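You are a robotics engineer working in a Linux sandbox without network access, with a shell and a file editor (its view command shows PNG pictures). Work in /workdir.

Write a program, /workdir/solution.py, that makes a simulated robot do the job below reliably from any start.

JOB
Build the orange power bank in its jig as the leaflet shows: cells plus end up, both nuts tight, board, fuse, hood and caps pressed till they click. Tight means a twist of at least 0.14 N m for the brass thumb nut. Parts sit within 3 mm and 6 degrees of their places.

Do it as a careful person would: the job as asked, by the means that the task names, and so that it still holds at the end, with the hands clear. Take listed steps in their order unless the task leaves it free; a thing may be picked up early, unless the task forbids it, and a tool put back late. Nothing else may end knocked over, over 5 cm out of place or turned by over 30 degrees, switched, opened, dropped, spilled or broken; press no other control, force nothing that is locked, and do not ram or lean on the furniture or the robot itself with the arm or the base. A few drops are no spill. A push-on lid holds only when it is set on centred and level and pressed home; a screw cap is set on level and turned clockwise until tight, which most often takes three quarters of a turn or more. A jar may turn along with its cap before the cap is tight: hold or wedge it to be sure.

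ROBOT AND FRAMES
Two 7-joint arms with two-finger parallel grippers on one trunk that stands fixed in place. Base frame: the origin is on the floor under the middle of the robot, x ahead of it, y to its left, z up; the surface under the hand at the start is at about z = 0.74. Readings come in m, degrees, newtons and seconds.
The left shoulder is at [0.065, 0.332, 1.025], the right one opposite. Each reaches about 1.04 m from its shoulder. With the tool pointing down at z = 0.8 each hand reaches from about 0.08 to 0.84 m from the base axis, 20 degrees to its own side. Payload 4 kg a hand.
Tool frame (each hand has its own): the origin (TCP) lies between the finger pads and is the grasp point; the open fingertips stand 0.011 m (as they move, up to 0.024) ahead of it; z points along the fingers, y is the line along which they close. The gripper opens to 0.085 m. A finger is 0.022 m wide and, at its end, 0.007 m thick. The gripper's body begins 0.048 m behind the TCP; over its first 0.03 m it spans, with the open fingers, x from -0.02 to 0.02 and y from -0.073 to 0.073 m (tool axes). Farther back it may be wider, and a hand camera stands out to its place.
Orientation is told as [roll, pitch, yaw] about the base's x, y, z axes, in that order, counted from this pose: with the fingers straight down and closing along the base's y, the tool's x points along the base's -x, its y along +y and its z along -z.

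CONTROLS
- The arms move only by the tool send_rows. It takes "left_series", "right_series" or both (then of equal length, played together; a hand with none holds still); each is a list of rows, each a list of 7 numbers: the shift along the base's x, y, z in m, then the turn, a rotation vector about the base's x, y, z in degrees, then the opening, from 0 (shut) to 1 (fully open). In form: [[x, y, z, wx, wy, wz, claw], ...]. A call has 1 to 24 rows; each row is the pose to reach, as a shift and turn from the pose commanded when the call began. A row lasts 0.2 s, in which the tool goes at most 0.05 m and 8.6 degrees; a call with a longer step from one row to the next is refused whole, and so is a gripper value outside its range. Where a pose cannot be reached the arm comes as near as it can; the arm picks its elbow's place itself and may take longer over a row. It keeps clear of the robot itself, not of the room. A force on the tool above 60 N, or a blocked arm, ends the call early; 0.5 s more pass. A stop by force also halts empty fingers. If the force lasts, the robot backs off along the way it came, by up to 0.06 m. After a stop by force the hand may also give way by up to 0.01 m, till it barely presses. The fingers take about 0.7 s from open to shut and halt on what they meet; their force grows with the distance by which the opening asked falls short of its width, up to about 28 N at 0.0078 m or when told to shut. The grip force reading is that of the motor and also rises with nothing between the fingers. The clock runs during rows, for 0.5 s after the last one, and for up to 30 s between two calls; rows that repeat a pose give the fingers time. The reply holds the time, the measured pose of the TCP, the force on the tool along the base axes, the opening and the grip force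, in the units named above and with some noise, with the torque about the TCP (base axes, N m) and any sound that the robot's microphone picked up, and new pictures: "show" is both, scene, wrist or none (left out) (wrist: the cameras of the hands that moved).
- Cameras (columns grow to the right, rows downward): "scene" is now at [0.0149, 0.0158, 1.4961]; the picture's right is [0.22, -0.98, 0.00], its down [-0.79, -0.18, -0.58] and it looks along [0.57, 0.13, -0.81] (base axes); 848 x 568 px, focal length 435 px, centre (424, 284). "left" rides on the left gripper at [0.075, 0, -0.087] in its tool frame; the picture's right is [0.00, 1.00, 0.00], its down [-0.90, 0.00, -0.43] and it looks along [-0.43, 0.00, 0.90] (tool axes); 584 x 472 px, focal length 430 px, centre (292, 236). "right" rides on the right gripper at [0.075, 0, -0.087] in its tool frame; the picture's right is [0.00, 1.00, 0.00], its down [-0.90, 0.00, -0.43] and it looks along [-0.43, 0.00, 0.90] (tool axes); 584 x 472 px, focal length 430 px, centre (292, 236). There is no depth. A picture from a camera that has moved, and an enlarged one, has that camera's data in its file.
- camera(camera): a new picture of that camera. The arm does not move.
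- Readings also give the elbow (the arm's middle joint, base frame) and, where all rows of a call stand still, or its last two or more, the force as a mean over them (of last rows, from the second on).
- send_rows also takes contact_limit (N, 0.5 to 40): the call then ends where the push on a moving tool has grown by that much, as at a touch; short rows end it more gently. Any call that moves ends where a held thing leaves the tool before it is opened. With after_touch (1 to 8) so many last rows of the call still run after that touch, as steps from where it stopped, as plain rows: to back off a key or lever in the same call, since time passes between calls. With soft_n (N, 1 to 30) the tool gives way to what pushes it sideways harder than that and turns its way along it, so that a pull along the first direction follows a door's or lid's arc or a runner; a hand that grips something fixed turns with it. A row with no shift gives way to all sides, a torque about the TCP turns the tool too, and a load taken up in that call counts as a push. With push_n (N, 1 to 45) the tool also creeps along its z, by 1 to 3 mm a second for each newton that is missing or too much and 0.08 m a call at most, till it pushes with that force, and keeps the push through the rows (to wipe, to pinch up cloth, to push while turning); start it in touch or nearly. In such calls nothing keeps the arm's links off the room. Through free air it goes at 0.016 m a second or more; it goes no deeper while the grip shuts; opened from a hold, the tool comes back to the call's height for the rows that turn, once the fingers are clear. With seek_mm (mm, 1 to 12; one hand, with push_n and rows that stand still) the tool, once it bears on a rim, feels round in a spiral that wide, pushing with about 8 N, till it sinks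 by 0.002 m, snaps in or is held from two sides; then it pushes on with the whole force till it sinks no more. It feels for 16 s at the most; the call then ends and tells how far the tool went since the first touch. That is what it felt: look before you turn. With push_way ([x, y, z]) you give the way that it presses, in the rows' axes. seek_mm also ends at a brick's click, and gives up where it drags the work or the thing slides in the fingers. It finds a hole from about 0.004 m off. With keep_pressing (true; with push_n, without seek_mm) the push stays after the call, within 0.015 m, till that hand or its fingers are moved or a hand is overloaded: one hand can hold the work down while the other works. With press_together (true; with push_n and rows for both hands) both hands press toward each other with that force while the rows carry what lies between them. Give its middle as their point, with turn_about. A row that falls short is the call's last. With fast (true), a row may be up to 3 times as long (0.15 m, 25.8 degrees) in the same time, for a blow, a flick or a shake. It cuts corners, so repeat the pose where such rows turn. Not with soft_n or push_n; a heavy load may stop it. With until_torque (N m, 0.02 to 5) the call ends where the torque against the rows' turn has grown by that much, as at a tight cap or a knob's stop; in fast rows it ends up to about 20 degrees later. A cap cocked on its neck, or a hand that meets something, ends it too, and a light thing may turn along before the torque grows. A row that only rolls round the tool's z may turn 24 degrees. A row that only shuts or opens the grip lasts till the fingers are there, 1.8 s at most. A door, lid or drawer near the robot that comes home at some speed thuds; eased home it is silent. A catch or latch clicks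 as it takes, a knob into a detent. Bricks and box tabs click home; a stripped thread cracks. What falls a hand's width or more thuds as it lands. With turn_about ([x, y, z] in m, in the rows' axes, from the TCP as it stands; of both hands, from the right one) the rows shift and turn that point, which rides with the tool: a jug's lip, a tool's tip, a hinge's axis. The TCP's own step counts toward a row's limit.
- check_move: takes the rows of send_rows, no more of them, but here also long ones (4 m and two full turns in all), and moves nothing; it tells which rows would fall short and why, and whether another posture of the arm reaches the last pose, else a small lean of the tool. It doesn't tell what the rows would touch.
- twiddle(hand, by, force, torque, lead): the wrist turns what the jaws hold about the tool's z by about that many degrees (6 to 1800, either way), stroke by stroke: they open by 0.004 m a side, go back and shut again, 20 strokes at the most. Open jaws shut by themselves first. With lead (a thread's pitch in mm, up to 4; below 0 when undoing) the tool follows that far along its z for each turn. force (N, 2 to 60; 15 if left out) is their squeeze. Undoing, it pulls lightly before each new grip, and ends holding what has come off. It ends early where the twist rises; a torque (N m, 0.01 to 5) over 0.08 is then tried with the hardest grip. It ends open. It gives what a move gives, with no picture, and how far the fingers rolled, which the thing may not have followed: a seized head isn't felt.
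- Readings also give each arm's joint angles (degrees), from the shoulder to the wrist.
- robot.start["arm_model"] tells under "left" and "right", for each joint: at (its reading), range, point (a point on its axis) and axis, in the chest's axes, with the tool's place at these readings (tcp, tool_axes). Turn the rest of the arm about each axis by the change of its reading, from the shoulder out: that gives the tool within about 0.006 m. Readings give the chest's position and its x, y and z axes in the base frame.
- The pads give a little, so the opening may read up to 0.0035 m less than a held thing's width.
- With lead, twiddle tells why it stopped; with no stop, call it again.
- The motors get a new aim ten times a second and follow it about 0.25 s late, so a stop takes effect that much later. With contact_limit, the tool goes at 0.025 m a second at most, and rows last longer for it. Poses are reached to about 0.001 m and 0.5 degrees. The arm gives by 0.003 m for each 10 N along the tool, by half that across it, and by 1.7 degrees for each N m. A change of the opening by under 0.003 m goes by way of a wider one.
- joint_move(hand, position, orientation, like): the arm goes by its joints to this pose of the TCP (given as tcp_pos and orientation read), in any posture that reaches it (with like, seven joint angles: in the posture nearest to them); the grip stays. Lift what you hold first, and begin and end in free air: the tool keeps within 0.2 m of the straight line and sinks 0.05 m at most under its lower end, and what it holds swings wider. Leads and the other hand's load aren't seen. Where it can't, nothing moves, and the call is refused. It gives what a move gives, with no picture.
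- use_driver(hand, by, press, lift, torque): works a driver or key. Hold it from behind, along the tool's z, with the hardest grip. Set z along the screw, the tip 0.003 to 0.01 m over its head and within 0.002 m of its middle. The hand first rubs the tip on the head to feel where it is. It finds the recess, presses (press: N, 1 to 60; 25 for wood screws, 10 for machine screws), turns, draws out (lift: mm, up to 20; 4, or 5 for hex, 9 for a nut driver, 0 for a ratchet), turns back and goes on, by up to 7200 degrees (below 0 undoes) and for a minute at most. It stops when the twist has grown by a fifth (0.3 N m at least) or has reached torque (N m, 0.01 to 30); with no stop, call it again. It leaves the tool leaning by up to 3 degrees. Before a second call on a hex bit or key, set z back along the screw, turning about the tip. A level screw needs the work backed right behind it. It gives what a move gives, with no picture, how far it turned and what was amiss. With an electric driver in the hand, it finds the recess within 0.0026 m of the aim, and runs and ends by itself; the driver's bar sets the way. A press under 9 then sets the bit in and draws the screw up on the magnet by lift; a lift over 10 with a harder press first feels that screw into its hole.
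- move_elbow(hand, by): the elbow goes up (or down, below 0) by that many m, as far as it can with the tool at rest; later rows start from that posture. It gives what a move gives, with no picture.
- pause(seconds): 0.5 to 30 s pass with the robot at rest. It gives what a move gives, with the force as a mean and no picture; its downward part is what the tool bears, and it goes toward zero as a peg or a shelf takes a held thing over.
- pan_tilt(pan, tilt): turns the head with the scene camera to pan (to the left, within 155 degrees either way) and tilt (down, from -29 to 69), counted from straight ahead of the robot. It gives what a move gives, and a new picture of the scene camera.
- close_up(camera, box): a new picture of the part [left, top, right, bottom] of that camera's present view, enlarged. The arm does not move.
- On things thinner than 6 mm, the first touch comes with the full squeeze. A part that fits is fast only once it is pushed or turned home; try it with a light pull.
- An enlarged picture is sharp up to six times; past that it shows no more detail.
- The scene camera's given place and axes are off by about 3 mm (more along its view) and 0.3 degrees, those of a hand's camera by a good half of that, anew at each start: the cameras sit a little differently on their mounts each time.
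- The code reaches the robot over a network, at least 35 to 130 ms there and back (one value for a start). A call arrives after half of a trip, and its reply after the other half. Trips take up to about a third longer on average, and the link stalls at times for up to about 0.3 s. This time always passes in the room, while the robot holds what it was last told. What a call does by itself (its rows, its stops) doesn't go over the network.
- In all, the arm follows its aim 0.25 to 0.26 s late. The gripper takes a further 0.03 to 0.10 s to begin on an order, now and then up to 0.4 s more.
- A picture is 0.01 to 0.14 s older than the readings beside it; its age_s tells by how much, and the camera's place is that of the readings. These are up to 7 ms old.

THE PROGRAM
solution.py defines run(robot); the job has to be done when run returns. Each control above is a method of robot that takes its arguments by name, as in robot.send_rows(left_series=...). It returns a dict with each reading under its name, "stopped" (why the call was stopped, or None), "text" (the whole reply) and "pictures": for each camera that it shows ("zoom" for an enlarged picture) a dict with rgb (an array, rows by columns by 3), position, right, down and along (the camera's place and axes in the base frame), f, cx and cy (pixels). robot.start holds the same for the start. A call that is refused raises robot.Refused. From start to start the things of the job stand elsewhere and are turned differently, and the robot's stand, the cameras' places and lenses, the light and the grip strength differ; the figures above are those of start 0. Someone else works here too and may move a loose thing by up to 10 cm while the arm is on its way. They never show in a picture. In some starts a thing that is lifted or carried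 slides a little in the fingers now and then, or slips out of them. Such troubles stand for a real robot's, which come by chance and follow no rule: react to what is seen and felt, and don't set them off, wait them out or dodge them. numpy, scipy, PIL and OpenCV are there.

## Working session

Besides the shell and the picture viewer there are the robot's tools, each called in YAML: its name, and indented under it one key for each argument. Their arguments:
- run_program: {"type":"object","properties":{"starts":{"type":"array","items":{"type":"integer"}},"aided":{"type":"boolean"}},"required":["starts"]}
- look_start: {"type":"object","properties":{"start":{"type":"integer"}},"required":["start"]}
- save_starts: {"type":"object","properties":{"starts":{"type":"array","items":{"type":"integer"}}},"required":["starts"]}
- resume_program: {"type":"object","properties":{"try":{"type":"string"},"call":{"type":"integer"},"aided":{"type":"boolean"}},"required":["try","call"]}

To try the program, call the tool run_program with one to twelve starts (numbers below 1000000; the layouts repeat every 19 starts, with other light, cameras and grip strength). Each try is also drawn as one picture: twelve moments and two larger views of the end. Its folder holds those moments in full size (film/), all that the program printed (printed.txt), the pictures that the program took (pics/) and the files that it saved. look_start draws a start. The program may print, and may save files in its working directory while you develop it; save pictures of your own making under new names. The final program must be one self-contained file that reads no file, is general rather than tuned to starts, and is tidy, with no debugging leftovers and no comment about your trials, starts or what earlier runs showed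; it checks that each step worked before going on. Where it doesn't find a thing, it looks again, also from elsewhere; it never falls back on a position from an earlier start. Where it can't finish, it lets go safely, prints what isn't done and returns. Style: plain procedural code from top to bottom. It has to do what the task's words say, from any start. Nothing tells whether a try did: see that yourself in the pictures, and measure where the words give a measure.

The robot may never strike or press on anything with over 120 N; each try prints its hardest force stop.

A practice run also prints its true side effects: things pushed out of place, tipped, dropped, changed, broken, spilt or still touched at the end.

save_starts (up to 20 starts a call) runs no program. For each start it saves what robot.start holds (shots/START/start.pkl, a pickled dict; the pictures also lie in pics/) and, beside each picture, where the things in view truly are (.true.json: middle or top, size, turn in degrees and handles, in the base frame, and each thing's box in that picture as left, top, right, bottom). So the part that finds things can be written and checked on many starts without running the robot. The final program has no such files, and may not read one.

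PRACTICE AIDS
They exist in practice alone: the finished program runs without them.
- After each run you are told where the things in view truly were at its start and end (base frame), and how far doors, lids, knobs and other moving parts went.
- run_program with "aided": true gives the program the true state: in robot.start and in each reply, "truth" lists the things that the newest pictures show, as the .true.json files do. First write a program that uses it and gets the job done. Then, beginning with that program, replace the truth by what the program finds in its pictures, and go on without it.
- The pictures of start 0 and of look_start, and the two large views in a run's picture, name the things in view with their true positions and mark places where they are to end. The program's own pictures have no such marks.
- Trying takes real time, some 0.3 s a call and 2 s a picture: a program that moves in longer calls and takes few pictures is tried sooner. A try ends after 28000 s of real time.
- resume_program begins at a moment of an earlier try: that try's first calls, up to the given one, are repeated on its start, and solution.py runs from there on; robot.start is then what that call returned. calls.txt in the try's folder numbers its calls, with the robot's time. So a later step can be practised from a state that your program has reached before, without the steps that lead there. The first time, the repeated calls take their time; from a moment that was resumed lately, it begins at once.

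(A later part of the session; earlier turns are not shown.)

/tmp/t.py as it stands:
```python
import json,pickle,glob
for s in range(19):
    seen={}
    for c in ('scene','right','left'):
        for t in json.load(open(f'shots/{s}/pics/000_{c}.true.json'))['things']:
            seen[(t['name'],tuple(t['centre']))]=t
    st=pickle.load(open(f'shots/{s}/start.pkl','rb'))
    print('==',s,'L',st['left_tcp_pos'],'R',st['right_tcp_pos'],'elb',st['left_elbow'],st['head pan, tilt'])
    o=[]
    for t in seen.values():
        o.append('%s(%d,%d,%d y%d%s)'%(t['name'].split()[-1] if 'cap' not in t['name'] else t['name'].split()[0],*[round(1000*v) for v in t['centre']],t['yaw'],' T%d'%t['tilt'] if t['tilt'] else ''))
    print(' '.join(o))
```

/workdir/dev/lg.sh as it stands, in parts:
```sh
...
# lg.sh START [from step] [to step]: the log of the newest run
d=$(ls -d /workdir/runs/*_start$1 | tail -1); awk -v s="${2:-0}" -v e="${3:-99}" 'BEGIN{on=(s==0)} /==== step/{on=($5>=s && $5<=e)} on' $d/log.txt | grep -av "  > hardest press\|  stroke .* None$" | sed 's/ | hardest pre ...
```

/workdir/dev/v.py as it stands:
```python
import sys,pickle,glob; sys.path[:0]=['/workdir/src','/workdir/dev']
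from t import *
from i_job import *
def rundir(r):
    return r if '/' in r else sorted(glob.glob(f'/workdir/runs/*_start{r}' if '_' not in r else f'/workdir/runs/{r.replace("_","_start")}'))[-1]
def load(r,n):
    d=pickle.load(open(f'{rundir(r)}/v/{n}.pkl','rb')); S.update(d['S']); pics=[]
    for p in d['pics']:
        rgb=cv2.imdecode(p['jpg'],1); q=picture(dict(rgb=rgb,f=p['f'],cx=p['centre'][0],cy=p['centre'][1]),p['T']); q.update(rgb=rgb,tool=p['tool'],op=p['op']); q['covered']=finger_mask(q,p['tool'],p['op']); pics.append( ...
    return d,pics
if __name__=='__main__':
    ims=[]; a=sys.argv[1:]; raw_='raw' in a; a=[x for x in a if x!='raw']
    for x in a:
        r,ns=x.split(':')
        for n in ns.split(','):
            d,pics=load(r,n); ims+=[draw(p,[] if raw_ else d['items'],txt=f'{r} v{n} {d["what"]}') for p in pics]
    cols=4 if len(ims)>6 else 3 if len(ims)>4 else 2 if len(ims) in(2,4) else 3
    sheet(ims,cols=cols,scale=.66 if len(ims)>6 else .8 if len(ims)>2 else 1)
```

run_program:
  starts: [121,122,123,124,125,126,127,128,129,130,131,112]

```text
start 121: the program ran to its end; ended at 1427 s after 1038 calls; force stops 0; side effects: none; picture: runs/059_start121/film.png
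truly, at the start (base frame, m): teal cell middle [0.736, 0.49, 0.775], turned -130.0 degrees; teal cell middle [0.736, 0.45, 0.775], turned -93.0 degrees; teal cell middle [0.736, 0.41, 0.775], turned -56.0 degrees; teal cell middle [0.736, 0.37, 0.775], turned -19.0 degrees; teal cell middle [0.595, 0.533, 0.772], turned 61.0 degrees; teal cell middle [0.694, 0.45, 0.775], turned 55.0 degrees; teal cell middle [0.694, 0.41, 0.775], turned 92.0 degrees; teal cell middle [0.694, 0.37, 0.775], turned 129.0 degrees; white cell spacer middle [0.433, 0.165, 0.746], turned -62.0 degrees; red contact plate middle [0.407, 0.374, 0.748], turned -7.0 degrees; brass thumb nut middle [0.685, 0.288, 0.745], turned 65.0 degrees; brass thumb nut middle [0.666, 0.162, 0.745], turned 140.0 degrees; blue control board middle [0.629, 0.426, 0.757], turned -87.0 degrees; orange hood middle [0.743, 0.151, 0.771], turned -78.0 degrees; blue button cap middle [0.609, -0.071, 0.754], turned 18.0 degrees; black dust cap middle [0.465, 0.138, 0.753], turned -85.0 degrees
truly, at the end (base frame, m): brass thumb nut middle [0.599, 0.198, 0.82], turned 92.0 degrees; blue control board middle [0.59, 0.254, 0.831], turned -90.0 degrees; orange hood middle [0.59, 0.255, 0.814], turned -90.0 degrees; blue button cap middle [0.582, 0.255, 0.847], turned 0.0 degrees; black dust cap middle [0.582, 0.279, 0.847], turned -90.0 degrees; black dust cap middle [0.582, 0.231, 0.847], turned -90.0 degrees; blue phone body middle [0.59, -0.52, 0.744], turned 0.0 degrees; black cell case middle [0.59, 0.255, 0.783], turned -90.0 degrees; white touch screen middle [0.59, -0.607, 0.75], turned 0.0 degrees
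[1427s] The power bank is built.

start 122: the program ran to its end; ended at 1512 s after 1012 calls; force stops 0; side effects: none; picture: runs/059_start122/film.png
truly, at the start (base frame, m): teal cell middle [0.686, 0.39, 0.775], turned -130.0 degrees; teal cell middle [0.686, 0.35, 0.775], turned -93.0 degrees; teal cell middle [0.686, 0.31, 0.775], turned -56.0 degrees; teal cell middle [0.686, 0.27, 0.775], turned -19.0 degrees; teal cell middle [0.644, 0.39, 0.775], turned 18.0 degrees; teal cell middle [0.644, 0.35, 0.775], turned 55.0 degrees; teal cell middle [0.644, 0.31, 0.775], turned 92.0 degrees; teal cell middle [0.644, 0.27, 0.775], turned 129.0 degrees; white cell spacer middle [0.442, -0.059, 0.746], turned -67.0 degrees; red contact plate middle [0.398, 0.164, 0.748], turned -102.0 degrees; brass thumb nut middle [0.589, -0.139, 0.745], turned 175.0 degrees; brass thumb nut middle [0.638, -0.152, 0.745], turned -67.0 degrees; blue control board middle [0.551, 0.392, 0.754], turned -90.0 degrees; yellow fuse middle [0.527, -0.018, 0.743], turned -59.0 degrees; orange hood middle [0.675, -0.046, 0.771], turned 165.0 degrees; blue button cap middle [0.572, 0.056, 0.747], turned 5.0 degrees
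truly, at the end (base frame, m): white cell spacer middle [0.54, 0.155, 0.807], turned -90.0 degrees; brass thumb nut middle [0.549, 0.098, 0.82], turned 141.0 degrees; brass thumb nut middle [0.549, 0.212, 0.82], turned -115.0 degrees; blue control board middle [0.54, 0.154, 0.831], turned -90.0 degrees; yellow fuse middle [0.551, 0.154, 0.833], turned -90.0 degrees; orange hood middle [0.54, 0.155, 0.814], turned -90.0 degrees; blue button cap middle [0.532, 0.155, 0.847], turned -50.0 degrees; black dust cap middle [0.532, 0.131, 0.847], turned -90.0 degrees; black dust cap middle [0.532, 0.179, 0.847], turned -90.0 degrees; red press pad middle [0.54, -0.29, 0.744], turned 0.0 degrees; black cell case middle [0.54, 0.155, 0.783], turned -90.0 degrees; blue phone body middle [0.54, -0.62, 0.744], turned 0.0 degrees; red press pad middle [0.54, -0.203, 0.744], turned 0.0 degrees
[1512s] The power bank is built.

start 123: the program ran to its end; ended at 2123 s after 1435 calls; force stops 0; side effects: none; picture: runs/059_start123/film.png
truly, at the start (base frame, m): teal cell middle [0.686, 0.49, 0.775], turned -130.0 degrees; teal cell middle [0.686, 0.45, 0.775], turned -93.0 degrees; teal cell middle [0.686, 0.41, 0.775], turned -56.0 degrees; teal cell middle [0.686, 0.37, 0.775], turned -19.0 degrees; teal cell middle [0.644, 0.49, 0.775], turned 18.0 degrees; teal cell middle [0.644, 0.45, 0.775], turned 55.0 degrees; teal cell middle [0.644, 0.41, 0.775], turned 92.0 degrees; teal cell middle [0.644, 0.37, 0.775], turned 129.0 degrees; white cell spacer middle [0.43, 0.075, 0.746], turned -79.0 degrees; red contact plate middle [0.4, 0.268, 0.748], turned 15.0 degrees; brass thumb nut middle [0.68, 0.048, 0.745], turned -109.0 degrees;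 brass thumb nut middle [0.66, -0.037, 0.745], turned 23.0 degrees; blue control board middle [0.548, 0.489, 0.754], turned -87.0 degrees; yellow fuse middle [0.627, 0.24, 0.743], turned -112.0 degrees; orange hood middle [0.675, 0.152, 0.771], turned -2.0 degrees; blue button cap middle [0.523, -0.028, 0.746], turned -167.0 degrees
truly, at the end (base frame, m): blue control board middle [0.541, 0.255, 0.831], turned -90.0 degrees; orange hood middle [0.54, 0.255, 0.814], turned -90.0 degrees; blue button cap middle [0.532, 0.255, 0.847], turned 164.0 degrees; black dust cap middle [0.532, 0.231, 0.847], turned -90.0 degrees; black dust cap middle [0.532, 0.279, 0.847], turned -90.0 degrees; black cell case middle [0.54, 0.255, 0.783], turned -90.0 degrees; blue phone body middle [0.54, -0.52, 0.744], turned 0.0 degrees; white touch screen middle [0.54, -0.607, 0.75], turned 0.0 degrees; red press pad middle [0.54, -0.19, 0.744], turned 0.0 degrees
[296s] Trouble: the cell slipped out of the left hand.
[1381s] Trouble: the hood slipped out of the left hand.
[1615s] Trouble: the hood is not home.
[1718s] Trouble: the fingers did not get hold of the black cap.
[1793s] Trouble: the black cap slipped out of the left hand.
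[2056s] Trouble: the fingers did not get hold of the blue cap.
[2123s] The power bank is built.

start 124: the program ran to its end; ended at 1688 s after 1122 calls; force stops 0; side effects: none; picture: runs/059_start124/film.png
truly, at the start (base frame, m): teal cell middle [0.686, 0.39, 0.775], turned -130.0 degrees; teal cell middle [0.686, 0.35, 0.775], turned -93.0 degrees; teal cell middle [0.686, 0.31, 0.775], turned -56.0 degrees; teal cell middle [0.686, 0.27, 0.775], turned -19.0 degrees; teal cell middle [0.569, 0.434, 0.772], turned 110.0 degrees; teal cell middle [0.644, 0.35, 0.775], turned 55.0 degrees; teal cell middle [0.644, 0.31, 0.775], turned 92.0 degrees; teal cell middle [0.644, 0.27, 0.775], turned 129.0 degrees; white cell spacer middle [0.409, 0.085, 0.746], turned -55.0 degrees; red contact plate middle [0.411, 0.313, 0.748], turned 99.0 degrees; brass thumb nut middle [0.718, 0.22, 0.745], turned 29.0 degrees; brass thumb nut middle [0.742, -0.106, 0.745], turned -157.0 degrees; blue control board middle [0.572, 0.325, 0.757], turned -89.0 degrees; yellow fuse middle [0.63, 0.178, 0.743], turned 33.0 degrees; orange hood middle [0.694, 0.032, 0.771], turned -123.0 degrees; blue button cap middle [0.497, 0.019, 0.746], turned 154.0 degrees
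truly, at the end (base frame, m): blue control board middle [0.54, 0.154, 0.831], turned -90.0 degrees; orange hood middle [0.54, 0.155, 0.814], turned -90.0 degrees; blue button cap middle [0.532, 0.155, 0.847], turned 0.0 degrees; black dust cap middle [0.532, 0.131, 0.847], turned -90.0 degrees; black dust cap middle [0.532, 0.179, 0.847], turned 90.0 degrees; red press pad middle [0.54, -0.29, 0.744], turned 0.0 degrees; black cell case middle [0.54, 0.155, 0.783], turned -90.0 degrees; blue phone body middle [0.54, -0.62, 0.744], turned 0.0 degrees; red press pad middle [0.54, -0.203, 0.744], turned 0.0 degrees
[1551s] Trouble: the fingers did not get hold of the blue cap.
[1688s] The power bank is built.

start 125: the program ran to its end; ended at 1530 s after 1028 calls; force stops 0; side effects: none; picture: runs/059_start125/film.png
truly, at the start (base frame, m): teal cell middle [0.686, 0.39, 0.775], turned -130.0 degrees; teal cell middle [0.686, 0.35, 0.775], turned -93.0 degrees; teal cell middle [0.686, 0.31, 0.775], turned -56.0 degrees; teal cell middle [0.686, 0.27, 0.775], turned -19.0 degrees; teal cell middle [0.644, 0.39, 0.775], turned 18.0 degrees; teal cell middle [0.644, 0.35, 0.775], turned 55.0 degrees; teal cell middle [0.644, 0.31, 0.775], turned 92.0 degrees; teal cell middle [0.644, 0.27, 0.775], turned 129.0 degrees; white cell spacer middle [0.5, -0.035, 0.746], turned -88.0 degrees; red contact plate middle [0.464, 0.383, 0.754], turned -18.0 degrees; brass thumb nut middle [0.696, 0.075, 0.745], turned 167.0 degrees; brass thumb nut middle [0.603, 0.103, 0.745], turned -110.0 degrees; blue control board middle [0.585, 0.339, 0.757], turned -84.0 degrees; yellow fuse middle [0.462, -0.063, 0.743], turned -109.0 degrees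; orange hood middle [0.702, -0.09, 0.771], turned -103.0 degrees; blue button cap middle [0.653, 0.026, 0.746], turned 27.0 degrees
truly, at the end (base frame, m): white cell spacer middle [0.54, 0.155, 0.807], turned -90.0 degrees; blue control board middle [0.541, 0.155, 0.831], turned -90.0 degrees; orange hood middle [0.54, 0.155, 0.814], turned -90.0 degrees; blue button cap middle [0.532, 0.155, 0.847], turned -2.0 degrees; black dust cap middle [0.532, 0.179, 0.847], turned 90.0 degrees; black dust cap middle [0.532, 0.131, 0.847], turned 90.0 degrees; red press pad middle [0.54, -0.29, 0.744], turned 0.0 degrees; black cell case middle [0.54, 0.155, 0.783], turned -90.0 degrees; red press pad middle [0.485, -0.2, 0.744], turned -19.0 degrees; blue phone body middle [0.54, -0.62, 0.744], turned 0.0 degrees
[1530s] The power bank is built.

start 126: the program ran to its end; ended at 1491 s after 982 calls; force stops 0; side effects: none; picture: runs/059_start126/film.png
truly, at the start (base frame, m): teal cell middle [0.686, 0.39, 0.775], turned -130.0 degrees; teal cell middle [0.686, 0.35, 0.775], turned -93.0 degrees; teal cell middle [0.686, 0.31, 0.775], turned -56.0 degrees; teal cell middle [0.686, 0.27, 0.775], turned -19.0 degrees; teal cell middle [0.536, 0.45, 0.772], turned 51.0 degrees; teal cell middle [0.644, 0.35, 0.775], turned 55.0 degrees; teal cell middle [0.644, 0.31, 0.775], turned 92.0 degrees; teal cell middle [0.644, 0.27, 0.775], turned 129.0 degrees; white cell spacer middle [0.407, -0.021, 0.746], turned -98.0 degrees; red contact plate middle [0.379, 0.194, 0.748], turned 31.0 degrees; brass thumb nut middle [0.652, 0.183, 0.745], turned -53.0 degrees; brass thumb nut middle [0.735, -0.011, 0.745], turned 157.0 degrees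; blue control board middle [0.574, 0.35, 0.757], turned -84.0 degrees; yellow fuse middle [0.486, -0.072, 0.743], turned 33.0 degrees; orange hood middle [0.685, 0.103, 0.771], turned -15.0 degrees; blue button cap middle [0.53, -0.126, 0.746], turned -44.0 degrees
truly, at the end (base frame, m): brass thumb nut middle [0.549, 0.098, 0.82], turned 109.0 degrees; blue control board middle [0.54, 0.154, 0.831], turned -90.0 degrees; yellow fuse middle [0.551, 0.154, 0.833], turned -90.0 degrees; orange hood middle [0.54, 0.155, 0.814], turned -90.0 degrees; blue button cap middle [0.532, 0.155, 0.847], turned -41.0 degrees; black dust cap middle [0.532, 0.179, 0.847], turned -89.0 degrees; black dust cap middle [0.532, 0.131, 0.847], turned -90.0 degrees; red press pad middle [0.54, -0.29, 0.744], turned 0.0 degrees; black cell case middle [0.54, 0.155, 0.783], turned -90.0 degrees; blue phone body middle [0.54, -0.62, 0.744], turned 0.0 degrees; red press pad middle [0.54, -0.203, 0.744], turned 0.0 degrees
[1491s] The power bank is built.

start 127: the program ran to its end; ended at 1388 s after 979 calls; force stops 0; side effects: none; picture: runs/059_start127/film.png
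truly, at the start (base frame, m): teal cell middle [0.686, 0.39, 0.775], turned -130.0 degrees; teal cell middle [0.686, 0.35, 0.775], turned -93.0 degrees; teal cell middle [0.686, 0.31, 0.775], turned -56.0 degrees; teal cell middle [0.686, 0.27, 0.775], turned -19.0 degrees; teal cell middle [0.644, 0.39, 0.775], turned 18.0 degrees; teal cell middle [0.644, 0.35, 0.775], turned 55.0 degrees; teal cell middle [0.644, 0.31, 0.775], turned 92.0 degrees; teal cell middle [0.644, 0.27, 0.775], turned 129.0 degrees; white cell spacer middle [0.505, -0.045, 0.746], turned -76.0 degrees; red contact plate middle [0.388, 0.199, 0.748], turned 77.0 degrees; brass thumb nut middle [0.741, 0.254, 0.745], turned 168.0 degrees; brass thumb nut middle [0.632, 0.229, 0.745], turned -113.0 degrees; blue control board middle [0.582, 0.389, 0.755], turned -94.0 degrees; yellow fuse middle [0.509, -0.007, 0.751], turned -7.0 degrees; orange hood middle [0.684, 0.095, 0.771], turned -12.0 degrees; blue button cap middle [0.654, 0.189, 0.746], turned 75.0 degrees
truly, at the end (base frame, m): white cell spacer middle [0.541, 0.155, 0.807], turned -89.0 degrees; blue control board middle [0.54, 0.155, 0.831], turned -89.0 degrees; yellow fuse middle [0.551, 0.155, 0.833], turned -91.0 degrees; orange hood middle [0.54, 0.155, 0.814], turned -90.0 degrees; blue button cap middle [0.532, 0.155, 0.847], turned 152.0 degrees; black dust cap middle [0.532, 0.131, 0.847], turned -89.0 degrees; black dust cap middle [0.532, 0.179, 0.847], turned 90.0 degrees; red press pad middle [0.54, -0.29, 0.744], turned 0.0 degrees; black cell case middle [0.54, 0.155, 0.783], turned -90.0 degrees; blue phone body middle [0.54, -0.62, 0.744], turned 0.0 degrees; red press pad middle [0.54, -0.203, 0.744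], turned 0.0 degrees
[1388s] The power bank is built.

start 128: the program ran to its end; ended at 1468 s after 1020 calls; force stops 0; side effects: none; picture: runs/059_start128/film.png
truly, at the start (base frame, m): teal cell middle [0.736, 0.39, 0.775], turned -130.0 degrees; teal cell middle [0.736, 0.35, 0.775], turned -93.0 degrees; teal cell middle [0.736, 0.31, 0.775], turned -56.0 degrees; teal cell middle [0.736, 0.27, 0.775], turned -19.0 degrees; teal cell middle [0.671, 0.412, 0.772], turned -46.0 degrees; teal cell middle [0.694, 0.35, 0.775], turned 55.0 degrees; teal cell middle [0.694, 0.31, 0.775], turned 92.0 degrees; teal cell middle [0.694, 0.27, 0.775], turned 129.0 degrees; white cell spacer middle [0.463, -0.041, 0.746], turned -90.0 degrees; red contact plate middle [0.416, 0.316, 0.748], turned 11.0 degrees; brass thumb nut middle [0.769, 0.163, 0.745], turned 37.0 degrees; brass thumb nut middle [0.595, 0.006, 0.745], turned 168.0 degrees; blue control board middle [0.6, 0.397, 0.754], turned -90.0 degrees; yellow fuse middle [0.589, -0.139, 0.743], turned 117.0 degrees; orange hood middle [0.743, -0.057, 0.771], turned 133.0 degrees; blue button cap middle [0.704, 0.198, 0.746], turned -119.0 degrees
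truly, at the end (base frame, m): blue control board middle [0.59, 0.154, 0.831], turned -90.0 degrees; yellow fuse middle [0.601, 0.154, 0.833], turned 90.0 degrees; orange hood middle [0.59, 0.155, 0.814], turned -89.0 degrees; blue button cap middle [0.582, 0.155, 0.847], turned -88.0 degrees; black dust cap middle [0.582, 0.179, 0.847], turned -90.0 degrees; black dust cap middle [0.582, 0.131, 0.847], turned -90.0 degrees; red press pad middle [0.59, -0.29, 0.744], turned 0.0 degrees; black cell case middle [0.59, 0.155, 0.783], turned -90.0 degrees; blue phone body middle [0.59, -0.62, 0.744], turned 0.0 degrees
[1468s] The power bank is built.

start 129: the program ran to its end; ended at 1533 s after 1051 calls; force stops 0; side effects: none; picture: runs/059_start129/film.png
truly, at the start (base frame, m): teal cell middle [0.686, 0.39, 0.775], turned -130.0 degrees; teal cell middle [0.686, 0.35, 0.775], turned -93.0 degrees; teal cell middle [0.686, 0.31, 0.775], turned -56.0 degrees; teal cell middle [0.686, 0.27, 0.775], turned -19.0 degrees; teal cell middle [0.644, 0.39, 0.775], turned 18.0 degrees; teal cell middle [0.644, 0.35, 0.775], turned 55.0 degrees; teal cell middle [0.644, 0.31, 0.775], turned 92.0 degrees; teal cell middle [0.644, 0.27, 0.775], turned 129.0 degrees; white cell spacer middle [0.426, 0.064, 0.746], turned -99.0 degrees; red contact plate middle [0.309, 0.194, 0.748], turned -91.0 degrees; brass thumb nut middle [0.661, 0.107, 0.745], turned -155.0 degrees; brass thumb nut middle [0.727, 0.054, 0.745], turned -6.0 degrees; blue control board middle [0.573, 0.378, 0.756], turned -74.0 degrees; yellow fuse middle [0.631, 0.176, 0.743], turned -143.0 degrees; orange hood middle [0.669, -0.087, 0.771], turned 85.0 degrees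; blue button cap middle [0.515, 0.021, 0.746], turned 125.0 degrees
truly, at the end (base frame, m): teal cell middle [0.552, 0.191, 0.78], turned -62.0 degrees; white cell spacer middle [0.54, 0.155, 0.807], turned -90.0 degrees; red contact plate middle [0.54, 0.154, 0.821], turned -90.0 degrees; brass thumb nut middle [0.549, 0.212, 0.82], turned 159.0 degrees; blue control board middle [0.54, 0.154, 0.831], turned -90.0 degrees; yellow fuse middle [0.551, 0.154, 0.833], turned -90.0 degrees; orange hood middle [0.54, 0.155, 0.814], turned -90.0 degrees; blue button cap middle [0.532, 0.155, 0.847], turned 93.0 degrees; black dust cap middle [0.532, 0.179, 0.847], turned 90.0 degrees; black dust cap middle [0.532, 0.131, 0.847], turned -90.0 degrees; red press pad middle [0.54, -0.29, 0.744], turned 0.0 degrees; black cell case middle [0.54, 0.155, 0.783], turned -90.0 degrees; blue phone body middle [0.54, -0.62, 0.744], turned 0.0 degrees; red press pad middle [0.54, -0.203, 0.744], turned 0.0 degrees
[1084s] Trouble: the board slipped out of the left hand.
[1533s] The power bank is built.

start 130: the program ran to its end; ended at 1676 s after 1122 calls; force stops 0; side effects: none; picture: runs/059_start130/film.png
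truly, at the start (base frame, m): teal cell middle [0.736, 0.44, 0.775], turned -130.0 degrees; teal cell middle [0.736, 0.4, 0.775], turned -93.0 degrees; teal cell middle [0.736, 0.36, 0.775], turned -56.0 degrees; teal cell middle [0.736, 0.32, 0.775], turned -19.0 degrees; teal cell middle [0.694, 0.44, 0.775], turned 18.0 degrees; teal cell middle [0.694, 0.4, 0.775], turned 55.0 degrees; teal cell middle [0.694, 0.36, 0.775], turned 92.0 degrees; teal cell middle [0.694, 0.32, 0.775], turned 129.0 degrees; white cell spacer middle [0.429, 0.117, 0.746], turned -96.0 degrees; red contact plate middle [0.512, 0.375, 0.754], turned 138.0 degrees; brass thumb nut middle [0.694, 0.222, 0.745], turned 25.0 degrees; brass thumb nut middle [0.766, 0.147, 0.745], turned -63.0 degrees; blue control board middle [0.622, 0.372, 0.757], turned -90.0 degrees; yellow fuse middle [0.67, 0.279, 0.743], turned -5.0 degrees; orange hood middle [0.705, 0.037, 0.771], turned 103.0 degrees; blue button cap middle [0.487, 0.048, 0.746], turned -165.0 degrees
truly, at the end (base frame, m): teal cell middle [0.578, 0.168, 0.78], turned -30.0 degrees; teal cell middle [0.578, 0.193, 0.78], turned 37.0 degrees; white cell spacer middle [0.59, 0.205, 0.807], turned -89.0 degrees; red contact plate middle [0.59, 0.204, 0.821], turned -90.0 degrees; brass thumb nut middle [0.599, 0.148, 0.82], turned -115.0 degrees; blue control board middle [0.59, 0.204, 0.831], turned -91.0 degrees; yellow fuse middle [0.601, 0.204, 0.833], turned -90.0 degrees; orange hood middle [0.59, 0.205, 0.814], turned -90.0 degrees; blue button cap middle [0.582, 0.205, 0.847], turned -105.0 degrees; black dust cap middle [0.582, 0.229, 0.847], turned -90.0 degrees; black dust cap middle [0.582, 0.181, 0.847],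 turned -90.0 degrees; black cell case middle [0.59, 0.205, 0.783], turned -90.0 degrees; blue phone body middle [0.59, -0.57, 0.744], turned 0.0 degrees; red press pad middle [0.59, -0.24, 0.744], turned 0.0 degrees
[1197s] Trouble: the fuse slipped out of the right hand.
[1676s] The power bank is built.

start 131: the program ran to its end; ended at 1529 s after 1009 calls; force stops 0; side effects: none; picture: runs/059_start131/film.png
truly, at the start (base frame, m): teal cell middle [0.686, 0.39, 0.775], turned -130.0 degrees; teal cell middle [0.686, 0.35, 0.775], turned -93.0 degrees; teal cell middle [0.686, 0.31, 0.775], turned -56.0 degrees; teal cell middle [0.686, 0.27, 0.775], turned -19.0 degrees; teal cell middle [0.644, 0.39, 0.775], turned 18.0 degrees; teal cell middle [0.644, 0.35, 0.775], turned 55.0 degrees; teal cell middle [0.644, 0.31, 0.775], turned 92.0 degrees; teal cell middle [0.644, 0.27, 0.775], turned 129.0 degrees; white cell spacer middle [0.39, 0.083, 0.746], turned -65.0 degrees; red contact plate middle [0.377, 0.338, 0.748], turned -149.0 degrees; brass thumb nut middle [0.634, 0.106, 0.745], turned -150.0 degrees; brass thumb nut middle [0.691, 0.174, 0.745], turned 112.0 degrees; blue control board middle [0.559, 0.392, 0.755], turned -96.0 degrees; yellow fuse middle [0.493, 0.025, 0.743], turned 166.0 degrees; orange hood middle [0.648, -0.083, 0.771], turned -92.0 degrees; blue button cap middle [0.54, 0.04, 0.746], turned -171.0 degrees
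truly, at the end (base frame, m): blue control board middle [0.54, 0.154, 0.831], turned -90.0 degrees; orange hood middle [0.54, 0.155, 0.814], turned -90.0 degrees; blue button cap middle [0.532, 0.155, 0.847], turned -136.0 degrees; black dust cap middle [0.532, 0.131, 0.847], turned 90.0 degrees; black dust cap middle [0.532, 0.179, 0.847], turned -90.0 degrees; red press pad middle [0.54, -0.29, 0.744], turned 0.0 degrees; black cell case middle [0.54, 0.155, 0.783], turned -90.0 degrees; blue phone body middle [0.54, -0.62, 0.744], turned 0.0 degrees; red press pad middle [0.54, -0.203, 0.744], turned 0.0 degrees
[1529s] The power bank is built.

start 112: the program ran to its end; ended at 1398 s after 988 calls; force stops 0; side effects: none; picture: runs/059_start112/film.png
truly, at the start (base frame, m): teal cell middle [0.686, 0.39, 0.775], turned -130.0 degrees; teal cell middle [0.686, 0.35, 0.775], turned -93.0 degrees; teal cell middle [0.686, 0.31, 0.775], turned -56.0 degrees; teal cell middle [0.686, 0.27, 0.775], turned -19.0 degrees; teal cell middle [0.644, 0.39, 0.775], turned 18.0 degrees; teal cell middle [0.644, 0.35, 0.775], turned 55.0 degrees; teal cell middle [0.644, 0.31, 0.775], turned 92.0 degrees; teal cell middle [0.644, 0.27, 0.775], turned 129.0 degrees; white cell spacer middle [0.39, 0.083, 0.746], turned -65.0 degrees; red contact plate middle [0.377, 0.338, 0.748], turned -149.0 degrees; brass thumb nut middle [0.634, 0.106, 0.745], turned -150.0 degrees; brass thumb nut middle [0.691, 0.174, 0.745], turned 112.0 degrees; blue control board middle [0.559, 0.392, 0.755], turned -96.0 degrees; yellow fuse middle [0.493, 0.025, 0.743], turned 166.0 degrees; orange hood middle [0.648, -0.083, 0.771], turned -92.0 degrees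; blue button cap middle [0.54, 0.04, 0.746], turned -171.0 degrees
truly, at the end (base frame, m): blue control board middle [0.541, 0.154, 0.831], turned -90.0 degrees; orange hood middle [0.54, 0.155, 0.814], turned -90.0 degrees; blue button cap middle [0.532, 0.155, 0.847], turned -137.0 degrees; black dust cap middle [0.532, 0.131, 0.847], turned -90.0 degrees; black dust cap middle [0.533, 0.179, 0.847], turned -90.0 degrees; red press pad middle [0.54, -0.29, 0.744], turned 0.0 degrees; black cell case middle [0.54, 0.155, 0.783], turned -90.0 degrees; blue phone body middle [0.54, -0.62, 0.744], turned 0.0 degrees; red press pad middle [0.54, -0.203, 0.744], turned 0.0 degrees
[1398s] The power bank is built.
```

```bash
cd /workdir; awk '$1>=1370 && $1<=1730' runs/059_start123/log.txt | grep -av "  > hardest press\|stock" | sed 's/ | hardest press[^|]*//' | cut -c1-150 | head -50; for s in 123 124; do grep -a -B4 "did not get hold of the blue" runs/059_start$s/log.txt | cut -c1-140; done
```

```text
1377 #970   got [-0.2 -0.5 -0. ] 58.2
1381 #972   > heard: thud | stopped in row 5 (left hand): the held thing left the tool; the commanded pose is now the measured one
1381 #972 !! Trouble: the hood slipped out of the left hand.
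1381 #972 ==== step 15 hood cpu 46
1413 #992   inspect v72 hood 0.54 [ 12.3 143.9  29.7] yaw -105.6 tilt 4.4
1444 #1012   allround v73 hood 0.71 [ 13.1 143.7  28.4] yaw -105.4 tilt 91.2
1444 #1012 plan hood direct inf None
1444 #1012 pick left hood cost 0.2 lean 0 open 73
1454 #1017   hover v74 hood 0.92 [ 12.6 143.8  29. ] yaw -105.4 tilt 90.0
1461 #1022   got [0.7 0.  0.8] 62.7
1486 #1037   inspect v75 hood 0.85 [ 207.4 -127.6   28.5] yaw 14.1 tilt 88.9
1516 #1054   allround v76 hood 0.68 [ 207.6 -127.3   28.6] yaw -165.9 tilt 90.8
1516 #1054 plan hood direct inf handover 2.4
1516 #1054 pick right hood cost 0.2 lean 0 open 73
1538 #1059   hover v77 hood 0.89 [ 207.4 -127.3   29. ] yaw -165.9 tilt 90.0
1546 #1065   got [ 0.1 -0.2  0.2] 62.8
1570 #1074   held v78 hood 0.56 [-0.   0.6 -0.1][-0.3  0.5 -0.2] [ 222.8 -103.8  268.1] yaw -73.0 tilt 24.5
1589 #1087   held v79 hood 0.62 [0.3 0.1 0.6][-0.3  0.5 -0.3] [ -0.3  -0.7 153.4] yaw 0.2 tilt 0.5
1602 #1096   push 4 [ 0.5 -0.1 -0.2] [0.1, -0.3, 1.8] False
1603 #1097   push 11 [ 0.8  0.1 -1.5] [-2.7, -0.1, 8.4] False
1604 #1098   push 19 [ 0.8  0.1 -1.5] [-3.3, 0.3, 19.8] False
1615 #1108 !! Trouble: the hood is not home.
1615 #1108 ==== step 15 hood cpu 60
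1623 #1114   inspect v80 hood 0.82 [ 0.3  0.6 72.5] yaw 179.8 tilt 0.6
1623 #1114 plan hood direct 0.6 None
1623 #1114 pick left hood cost 0.6 lean 0 open 68
1632 #1118   hover v81 hood 0.91 [ 0.3  0.4 72.3] yaw 179.8 tilt 0.0
1642 #1127   got [ 0.4 -0.1  1. ] 57.9
1657 #1133   held v82 hood 0.78 [ 0.7 -0.1  0.4][ 0.1  0.2 -0.3] [  0.7   0.9 155.4] yaw 0.5 tilt 0.2
1668 #1140   > heard: snap
1668 #1140   push 4 [-0.   0.4 -1.4] [2.0, 0.3, -1.8] True
1670 #1142 ==== step 16 black cap cpu 61
1693 #1156   inspect v83 black cap 0.72 [210.5  13.    6.5] yaw -19.3 tilt 89.3
1693 #1156 plan black cap direct inf None
1693 #1156 pick right black cap cost 0.7 lean 0 open 29
1710 #1162   hover v84 black cap 0.73 [210.5  13.    6.2] yaw -19.3 tilt 90.0
1718 #1169   short [-1.1  0.3  6.2] 28.8
1718 #1170 !! Trouble: the fingers did not get hold of the black cap.
1718 #1170 ==== step 16 black cap cpu 63
2032 #1366 plan blue cap direct inf handover 6.9
2032 #1366 pick right blue cap cost 1.5 lean 0 open 17
2044 #1371   hover v99 blue cap 0.75 [283.1 -17.    8.3] yaw 89.2 tilt 180.0
2056 #1384   short [ 0.9  0.1 -0.1] 16.8
2056 #1385 !! Trouble: the fingers did not get hold of the blue cap.
1527 #1030 plan blue cap direct inf handover 7.3
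1527 #1030 pick right blue cap cost 1.5 lean 0 open 17
1542 #1036   hover v72 blue cap 0.74 [135.8 -43.2   8.7] yaw 92.4 tilt 180.0
1550 #1044   short [0.4 0.4 0.7] 16.9
1551 #1045 !! Trouble: the fingers did not get hold of the blue cap.
```

```bash
cd /workdir; awk '$1>=1500 && $1<=1660' runs/059_start124/log.txt | grep -av "  > hardest press\|stock" | sed 's/ | hardest press[^|]*//' | cut -c1-130; awk '$1>=2056' runs/059_start123/log.txt | grep -av "  > hardest press\|stock" | cut -c1-130 | head -8; echo; grep -ah -A2 "hover v[0-9]* blue cap.*tilt 1[78]" runs/0[2-5]*/log.txt | grep -a "got\|short" | cut -c1-60 | tr '\n' ';'; grep -n '"blue cap"' src/b_shapes.py
```

```text
1505 #1015   held v70 black cap 0.54 [-0.3 -0.  -0. ][-0.  -1.2  0. ] [ 23.6  -6.7 131.7] yaw -180.0 tilt 1.4
1509 #1018   push 4 [ 0.1 -0.1  1.2] [-0.2, -0.4, 0.6] False
1510 #1019   > heard: snap
1510 #1019   push 11 [ 0.3 -0.4 -0.1] [-3.8, 1.6, 10.1] True
1513 #1021 ==== step 18 blue cap cpu 43
1527 #1030   inspect v71 blue cap 0.67 [135.9 -43.2   8.8] yaw 92.4 tilt 178.5
1527 #1030 plan blue cap direct inf handover 7.3
1527 #1030 pick right blue cap cost 1.5 lean 0 open 17
1542 #1036   hover v72 blue cap 0.74 [135.8 -43.2   8.7] yaw 92.4 tilt 180.0
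1550 #1044   short [0.4 0.4 0.7] 16.9
1551 #1045 !! Trouble: the fingers did not get hold of the blue cap.
1551 #1045 ==== step 18 blue cap cpu 47
1591 #1071   inspect v74 blue cap 0.64 [137.  -43.    5.8] yaw -89.1 tilt 37.1
1591 #1071 plan blue cap direct 5.1 None
1591 #1071 pick left blue cap cost 5.1 lean 7 open 24
1608 #1076   hover v75 blue cap 0.57 [136.9 -43.    5.9] yaw -88.9 tilt 36.7
1615 #1083   got [-0.6  0.1  0.2] 13.8
1624 #1089   held v76 blue cap 0.37 [-0.4  0.1 -0.1][  0.  -10.8  -0. ] [  1.4  -6.5 132.9] yaw -105.5 tilt 10.7
1646 #1097   held v77 blue cap 0.35 [-0.2  0.  -0.4][ -0.  -10.5   0. ] [ 74.6 -89.8 226. ] yaw 103.0 tilt 29.5
1660 #1103   held v78 blue cap 0.43 [ 0.1  0.1 -0.1][ 0.  -6.2 -0. ] [  0.3  -7.9 132.2] yaw 119.8 tilt 6.4
2056 #1384   short [ 0.9  0.1 -0.1] 16.8
2056 #1385 !! Trouble: the fingers did not get hold of the blue cap.
2056 #1385 ==== step 18 blue cap cpu 75
2091 #1410   inspect v101 blue cap 0.80 [282.8 -17.4   4.9] yaw 88.8 tilt 2.2
2091 #1410 plan blue cap direct 0.4 None
2091 #1410 pick left blue cap cost 0.4 lean 0 open 24
2096 #1414   hover v102 blue cap 0.73 [283.  -17.3   5.7] yaw 89.3 tilt 0.0
2102 #1419   got [ 0.1 -0.6  0.4] 13.6

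1411 #898   short [-0.5 -0.2  0.4] 16.9;1689 #1061   short [-0.  -0.4 -0.1] 16.7;2056 #1384   short [ 0.9  0.1 -0.1] 16.8;1550 #1044   short [0.4 0.4 0.7] 16.9;72:    "blue cap": make_shape([(disc(14), 0, 7.5, "blue"), (disc(7.2, corners=12), -3.8, 0, "blue")], step=1),
```

```bash
cd /workdir/dev; python v.py 059_124:71 >/dev/null; cp /tmp/a.png /tmp/b.png; python v.py 059_124:72 > /dev/null; python - <<'E'
from PIL import Image
a,b=Image.open('/tmp/b.png'),Image.open('/tmp/a.png')
W=Image.new('RGB',(a.width+b.width,max(a.height,b.height))); W.paste(a,(0,0)); W.paste(b,(a.width,0)); W.thumbnail((1500,600)); W.save('/tmp/a.png')
E
```

```text
(no output)
```

View /tmp/a.png

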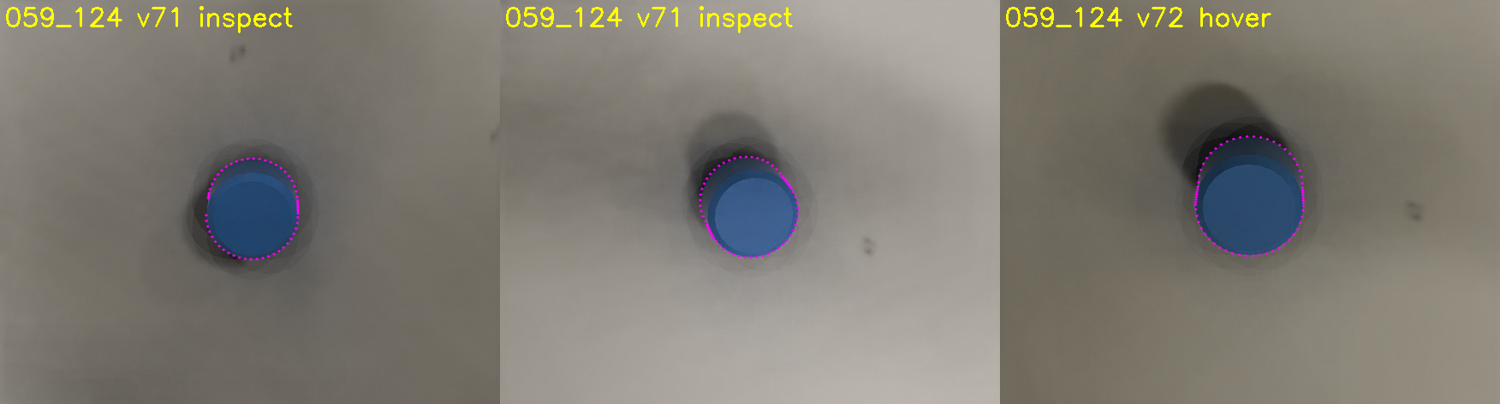

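```bash
cd /workdir; sed -n 14,52p src/b_shapes.py; sed -n '/^def resting/,/^def turned_over/p' src/d_find.py;  sed -n '/^def all_ways/,/^def forget/p' src/d_find.py | head -56; sed -n 22,27p src/d_find.py
```

```text
    for outline, bottom, top, key in solids:
        low, high = (np.c_[outline, np.full(len(outline), z)] for z in (bottom, top))
        side = unit(np.cross(np.roll(low, -1, 0) - low, UP))
        hulls.append(np.r_[low, high])
        planes.append((np.r_[side, [UP, -UP]], np.r_[(side * low).sum(1), top, -bottom]))
        for i in range(len(low) if key else 0):
            add_edge(high[i - 1], high[i], side[i - 1], UP, side[i - 1] + UP, key, False)
            add_edge(low[i - 1], low[i], side[i - 1], -UP, side[i - 1] - UP, key, False)
            add_edge(low[i], high[i], side[i - 1], side[i], side[i - 1] + side[i], key, False)
    for outline, z, key, *face in marks:
        R = face[0] if face else LEVEL
        ring = np.c_[outline, np.full(len(outline), z)] @ R.T
        for a, b in zip(ring, np.roll(ring, -1, 0)):
            add_edge(a, b, R[:, 2], -R[:, 2], np.cross(R[:, 2], b - a), key, True)
    names = "point", "tangent", "face", "other_face", "outward", "key", "is_mark", "length"
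    shape = {name: np.array(column) for name, column in zip(names, zip(*edges))}
    corners = np.vstack(hulls)
    shape.update(solids=solids, marks=marks, hulls=hulls, planes=planes, corners=corners,
                 middle=(corners.min(0) + corners.max(0)) / 2, size=norm(np.ptp(corners, axis=0)))
    return shape


POCKETS = [(x, y) for y in (12, -12) for x in (-36, -12, 12, 36)]
STUDS = [(-57, 9), (57, 9)]
PEGS = [(-34, 8), (34, 8)]
PORTS = [(-24, -8), (24, -8)]

SHAPES = {
    "jig": make_shape(
        [(rect(144, 58, r=5), 0, 42, "dark"), (rect(139, 53, r=3), 42, 48, "dark"),
         (rect(180, 88, r=4), 0, 4, "dark"), (rect(157, 70.5), 4, 13, None)]
        + [(disc(12.5, *p, 8), 48, 62, None) for p in STUDS] + [(disc(5, *p, 8), 62, 82.5, None) for p in STUDS],
        [(disc(19.5, *p), 48, "light") for p in POCKETS]),
    "rack": make_shape([(rect(150, 74, r=4), 0, 20, "dark")], step=3),
    "bar": make_shape([(rect(160, 26, r=3), 0, 11, "dark")], step=3),
    "pad": make_shape([(rect(118, 55, r=4), 0, 8, "red")], step=3),
    "cell": make_shape([(disc(18.3), 0, 64.5, "teal")], [(disc(14), 64.5, "teal")]),
    "spacer": make_shape(
def resting(kind, R, x=0.0, y=0.0):
    """The pose, against the bench, of a thing that rests there with this turn."""
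    shape = SHAPES[kind]
    return frame([*([x, y] - (R @ shape["middle"])[:2]), -(shape["corners"] @ R[2]).min()], R)


def spots(kind, rest, pics, count, heights, wary=True):
    """The likeliest poses of this kind of thing on these heights, judged by its colour and outline as seen from above.
    A wary search leaves out all things that have patches of that colour, a bold one only the rack with its holes."""
    shape, small = SHAPES[kind], kind in SMALL
    ground = height_at(heights, BENCH)
    points = apply(S["bench"], np.dstack([BENCH, ground + apply(resting(kind, rest), shape["hulls"][0])[:, 2].max()]))
    total, most, seen = np.zeros((3, *ground.shape), np.float32)
    for pic in pics:
        blind = pic["covered"].copy()
        for thing in S["things"]:
            alike = kind in MISTAKEN_FOR.get(thing["kind"], ())
            if alike and (wary or thing["kind"] == "rack") or thing["kind"] in SMALL:
                blind |= silhouette(pic, SHAPES[thing["kind"]], thing["T"], 2)
        uv = project(pic, points)
        shown = in_view(pic, uv) & (sample(np.float32(blind), uv) == 0)
        layer = sample(np.float32(coloured(pic, kind, rest)), uv) * shown
        if small:
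            _, label, stats, _ = cv2.connectedComponentsWithStats(np.uint8(layer > 0.5))
            layer[stats[label, cv2.CC_STAT_AREA] * PITCH ** 2 > 1300] = 0
        total, most, seen = total + layer, np.maximum(most, layer), seen + shown
    plan = total / np.maximum(seen, 1)
    plan = (plan + most) / 2 if small else plan
    yaws = [0] if kind in ROUND and rest is LEVEL else np.arange(0, 180, 30 if small else 7.5)
    poses = [resting(kind, turn(yaw * UP) @ rest) for yaw in yaws]
    scores = np.array([cv2.filter2D(plan, -1, stencil(shape, T)) for T in poses])
    best, found = scores.max(0), []
    floor = max(0.17, 0.35 * best.max())
    while len(found) < count and best.max() > floor:
        at = np.unravel_index(best.argmax(), best.shape)
        found.append(S["bench"] @ shifted(poses[scores[:, at[0], at[1]].argmax()], [*BENCH[at], ground[at]]))
        best[norm(BENCH - BENCH[at]) < min(shape["size"] / 3, 40) + 6 * small - 9 * (kind == "cell")] = 0
    return found


def match(kind, T, pics):
    """How well the colours in the pictures bear out this pose, from 0 to 1."""
    shape, shared, joint = SHAPES[kind], 0, 30
    for pic in pics:
        mask, body, rim = coloured(pic, kind, T), silhouette(pic, shape, T), silhouette(pic, shape, T, 4)
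        shared += (mask & body & ~pic["covered"]).sum()
        joint += ((mask & rim | body) & ~pic["covered"]).sum()
    return shared / joint


def rise(kind, T):
    return apply(on_bench(T), SHAPES[kind]["corners"])[:, 2].min()


def lifted(kind, T):
    """The pose, raised if it reaches into the bench."""
    return shifted(T, -min(rise(kind, T), 0) * UP)


def turned_over(kind, T):
def all_ways(kind, X, rests=None):
    """The poses in which a part whose middle is at X may have come to rest."""
    turns = []
    for rest in RESTS[kind][:rests]:
        span = 360 if abs(rest[2, 2]) < 0.99 else 1 if kind in ROUND else 180 if kind in SMALL else 360
        turns += [turn(yaw * UP) @ rest for yaw in range(0, span, 30 if kind in SMALL else 15)]
    return [lifted(kind, frame(X - R @ SHAPES[kind]["middle"], R)) for R in turns]


def variants(kind, T, rests=None):
    """The poses that a thing may have which, seen from afar, seems to have this one."""
    middle = apply(T, SHAPES[kind]["middle"])
    if kind in SMALL:
        return all_ways(kind, middle, rests)
    alike = kind in FIXTURES or kind == "cell" and tilt(T) < 20
    return [T] if alike else [T, frame(middle) @ spun(180) @ shifted(T, -middle)]


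def levelled(kind, T, pics):
    """Sets a thing down on the bench, or at least level, unless the pictures speak against that."""
    shape = SHAPES[kind]
    axis, middle = np.abs(T[2, :3]).argmax(), apply(T, shape["middle"])
    lean = np.degrees(np.cross(T[:3, axis] * np.sign(T[2, axis]), UP))
    flat = frame(middle, turn(lean)) @ shifted(T, -middle)
    share, height = fit(shape, T, pics, [0.7], STILL)[1], rise(kind, flat)
    options = [(shifted(flat, -height * UP), 0.2)] * int(height < (1.5 if kind == "cell" else 3.5)) + [(flat, 2)]
    for guess, leeway in options if norm(lean) < (16 if kind in SMALL + ROUND else 9) else ():
        P = fit(shape, guess, pics, (1.5, 1, 0.7), (2, 2, leeway, 0.01, 0.01, 10))[0]
        if fit(shape, P, pics, [0.7], STILL)[1] > 0.8 * share:
            return lifted(kind, P)
    return T if kind in SMALL else lifted(kind, T)


def shows_plus(T, pic):
    """Tells whether the end that is on top in this pose of a cell bears the plus pole's button."""
    rings = apply(T, [np.c_[disc(diameter), np.full(24, 64.5)] for diameter in np.arange(4, 11.5, 0.5)])
    return np.median(np.ptp(sample(pic["log"], project(pic, rings)).mean(2), axis=0)) > 0.09


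def likelihood(kind, T):
    """Speaks against a pose that is unusual or reaches into the bench."""
    least, most = USUAL_TILT.get(kind, (0, 40))
    sunk = np.clip(-rise(kind, T) - 1, 0, 2.5) if kind in SMALL else 0
    return (1 if least <= tilt(T) <= most else 0.86) * (1 - 0.1 * sunk)


def settle(kind, guesses, pics, reach, spread):
    """Fits all guesses roughly and the better ones closely; returns the best pose and its score."""
    shape, results = SHAPES[kind], []
    rough = [(*fit(shape, T, pics, (reach, reach * 0.6, reach * 0.35), spread), T) for T in guesses]
    reaches = [r for r in (5, 3, 2, 1.5, 1, 0.7) if r < max(reach * 0.4, 1.1)]
    for T, _, guess in sorted(rough, key=lambda r: -r[1])[:6]:
        T, share = fit(shape, T, pics, reaches, spread, guess)
        results.append((T, share * match(kind, T, pics) ** (1 if kind in SMALL else 0.5) * likelihood(kind, T)))
    return max(results, key=lambda r: r[1])

RESTS = {"nut": [LEVEL, ON_END], "cell": [LEVEL, ON_END, turn([0, 45, 0])], "fuse": [ON_SIDE, LEVEL, ON_END, OVERTURNED],
         "black cap": [LEVEL, ON_SIDE, ON_END, OVERTURNED, turn([36, 0, 0])],
         "blue cap": [LEVEL, ON_END, OVERTURNED, turn([48, 0, 0])],
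         "spacer": [LEVEL], "plate": [turn([angle, 0, 0]) for angle in (0, 164, 227)],
         "board": [turn([angle, 0, 0]) for angle in (0, 207, 120)],
         "hood": [LEVEL, ON_SIDE, ON_SIDE.T, OVERTURNED, ON_END, ON_END.T]}
```

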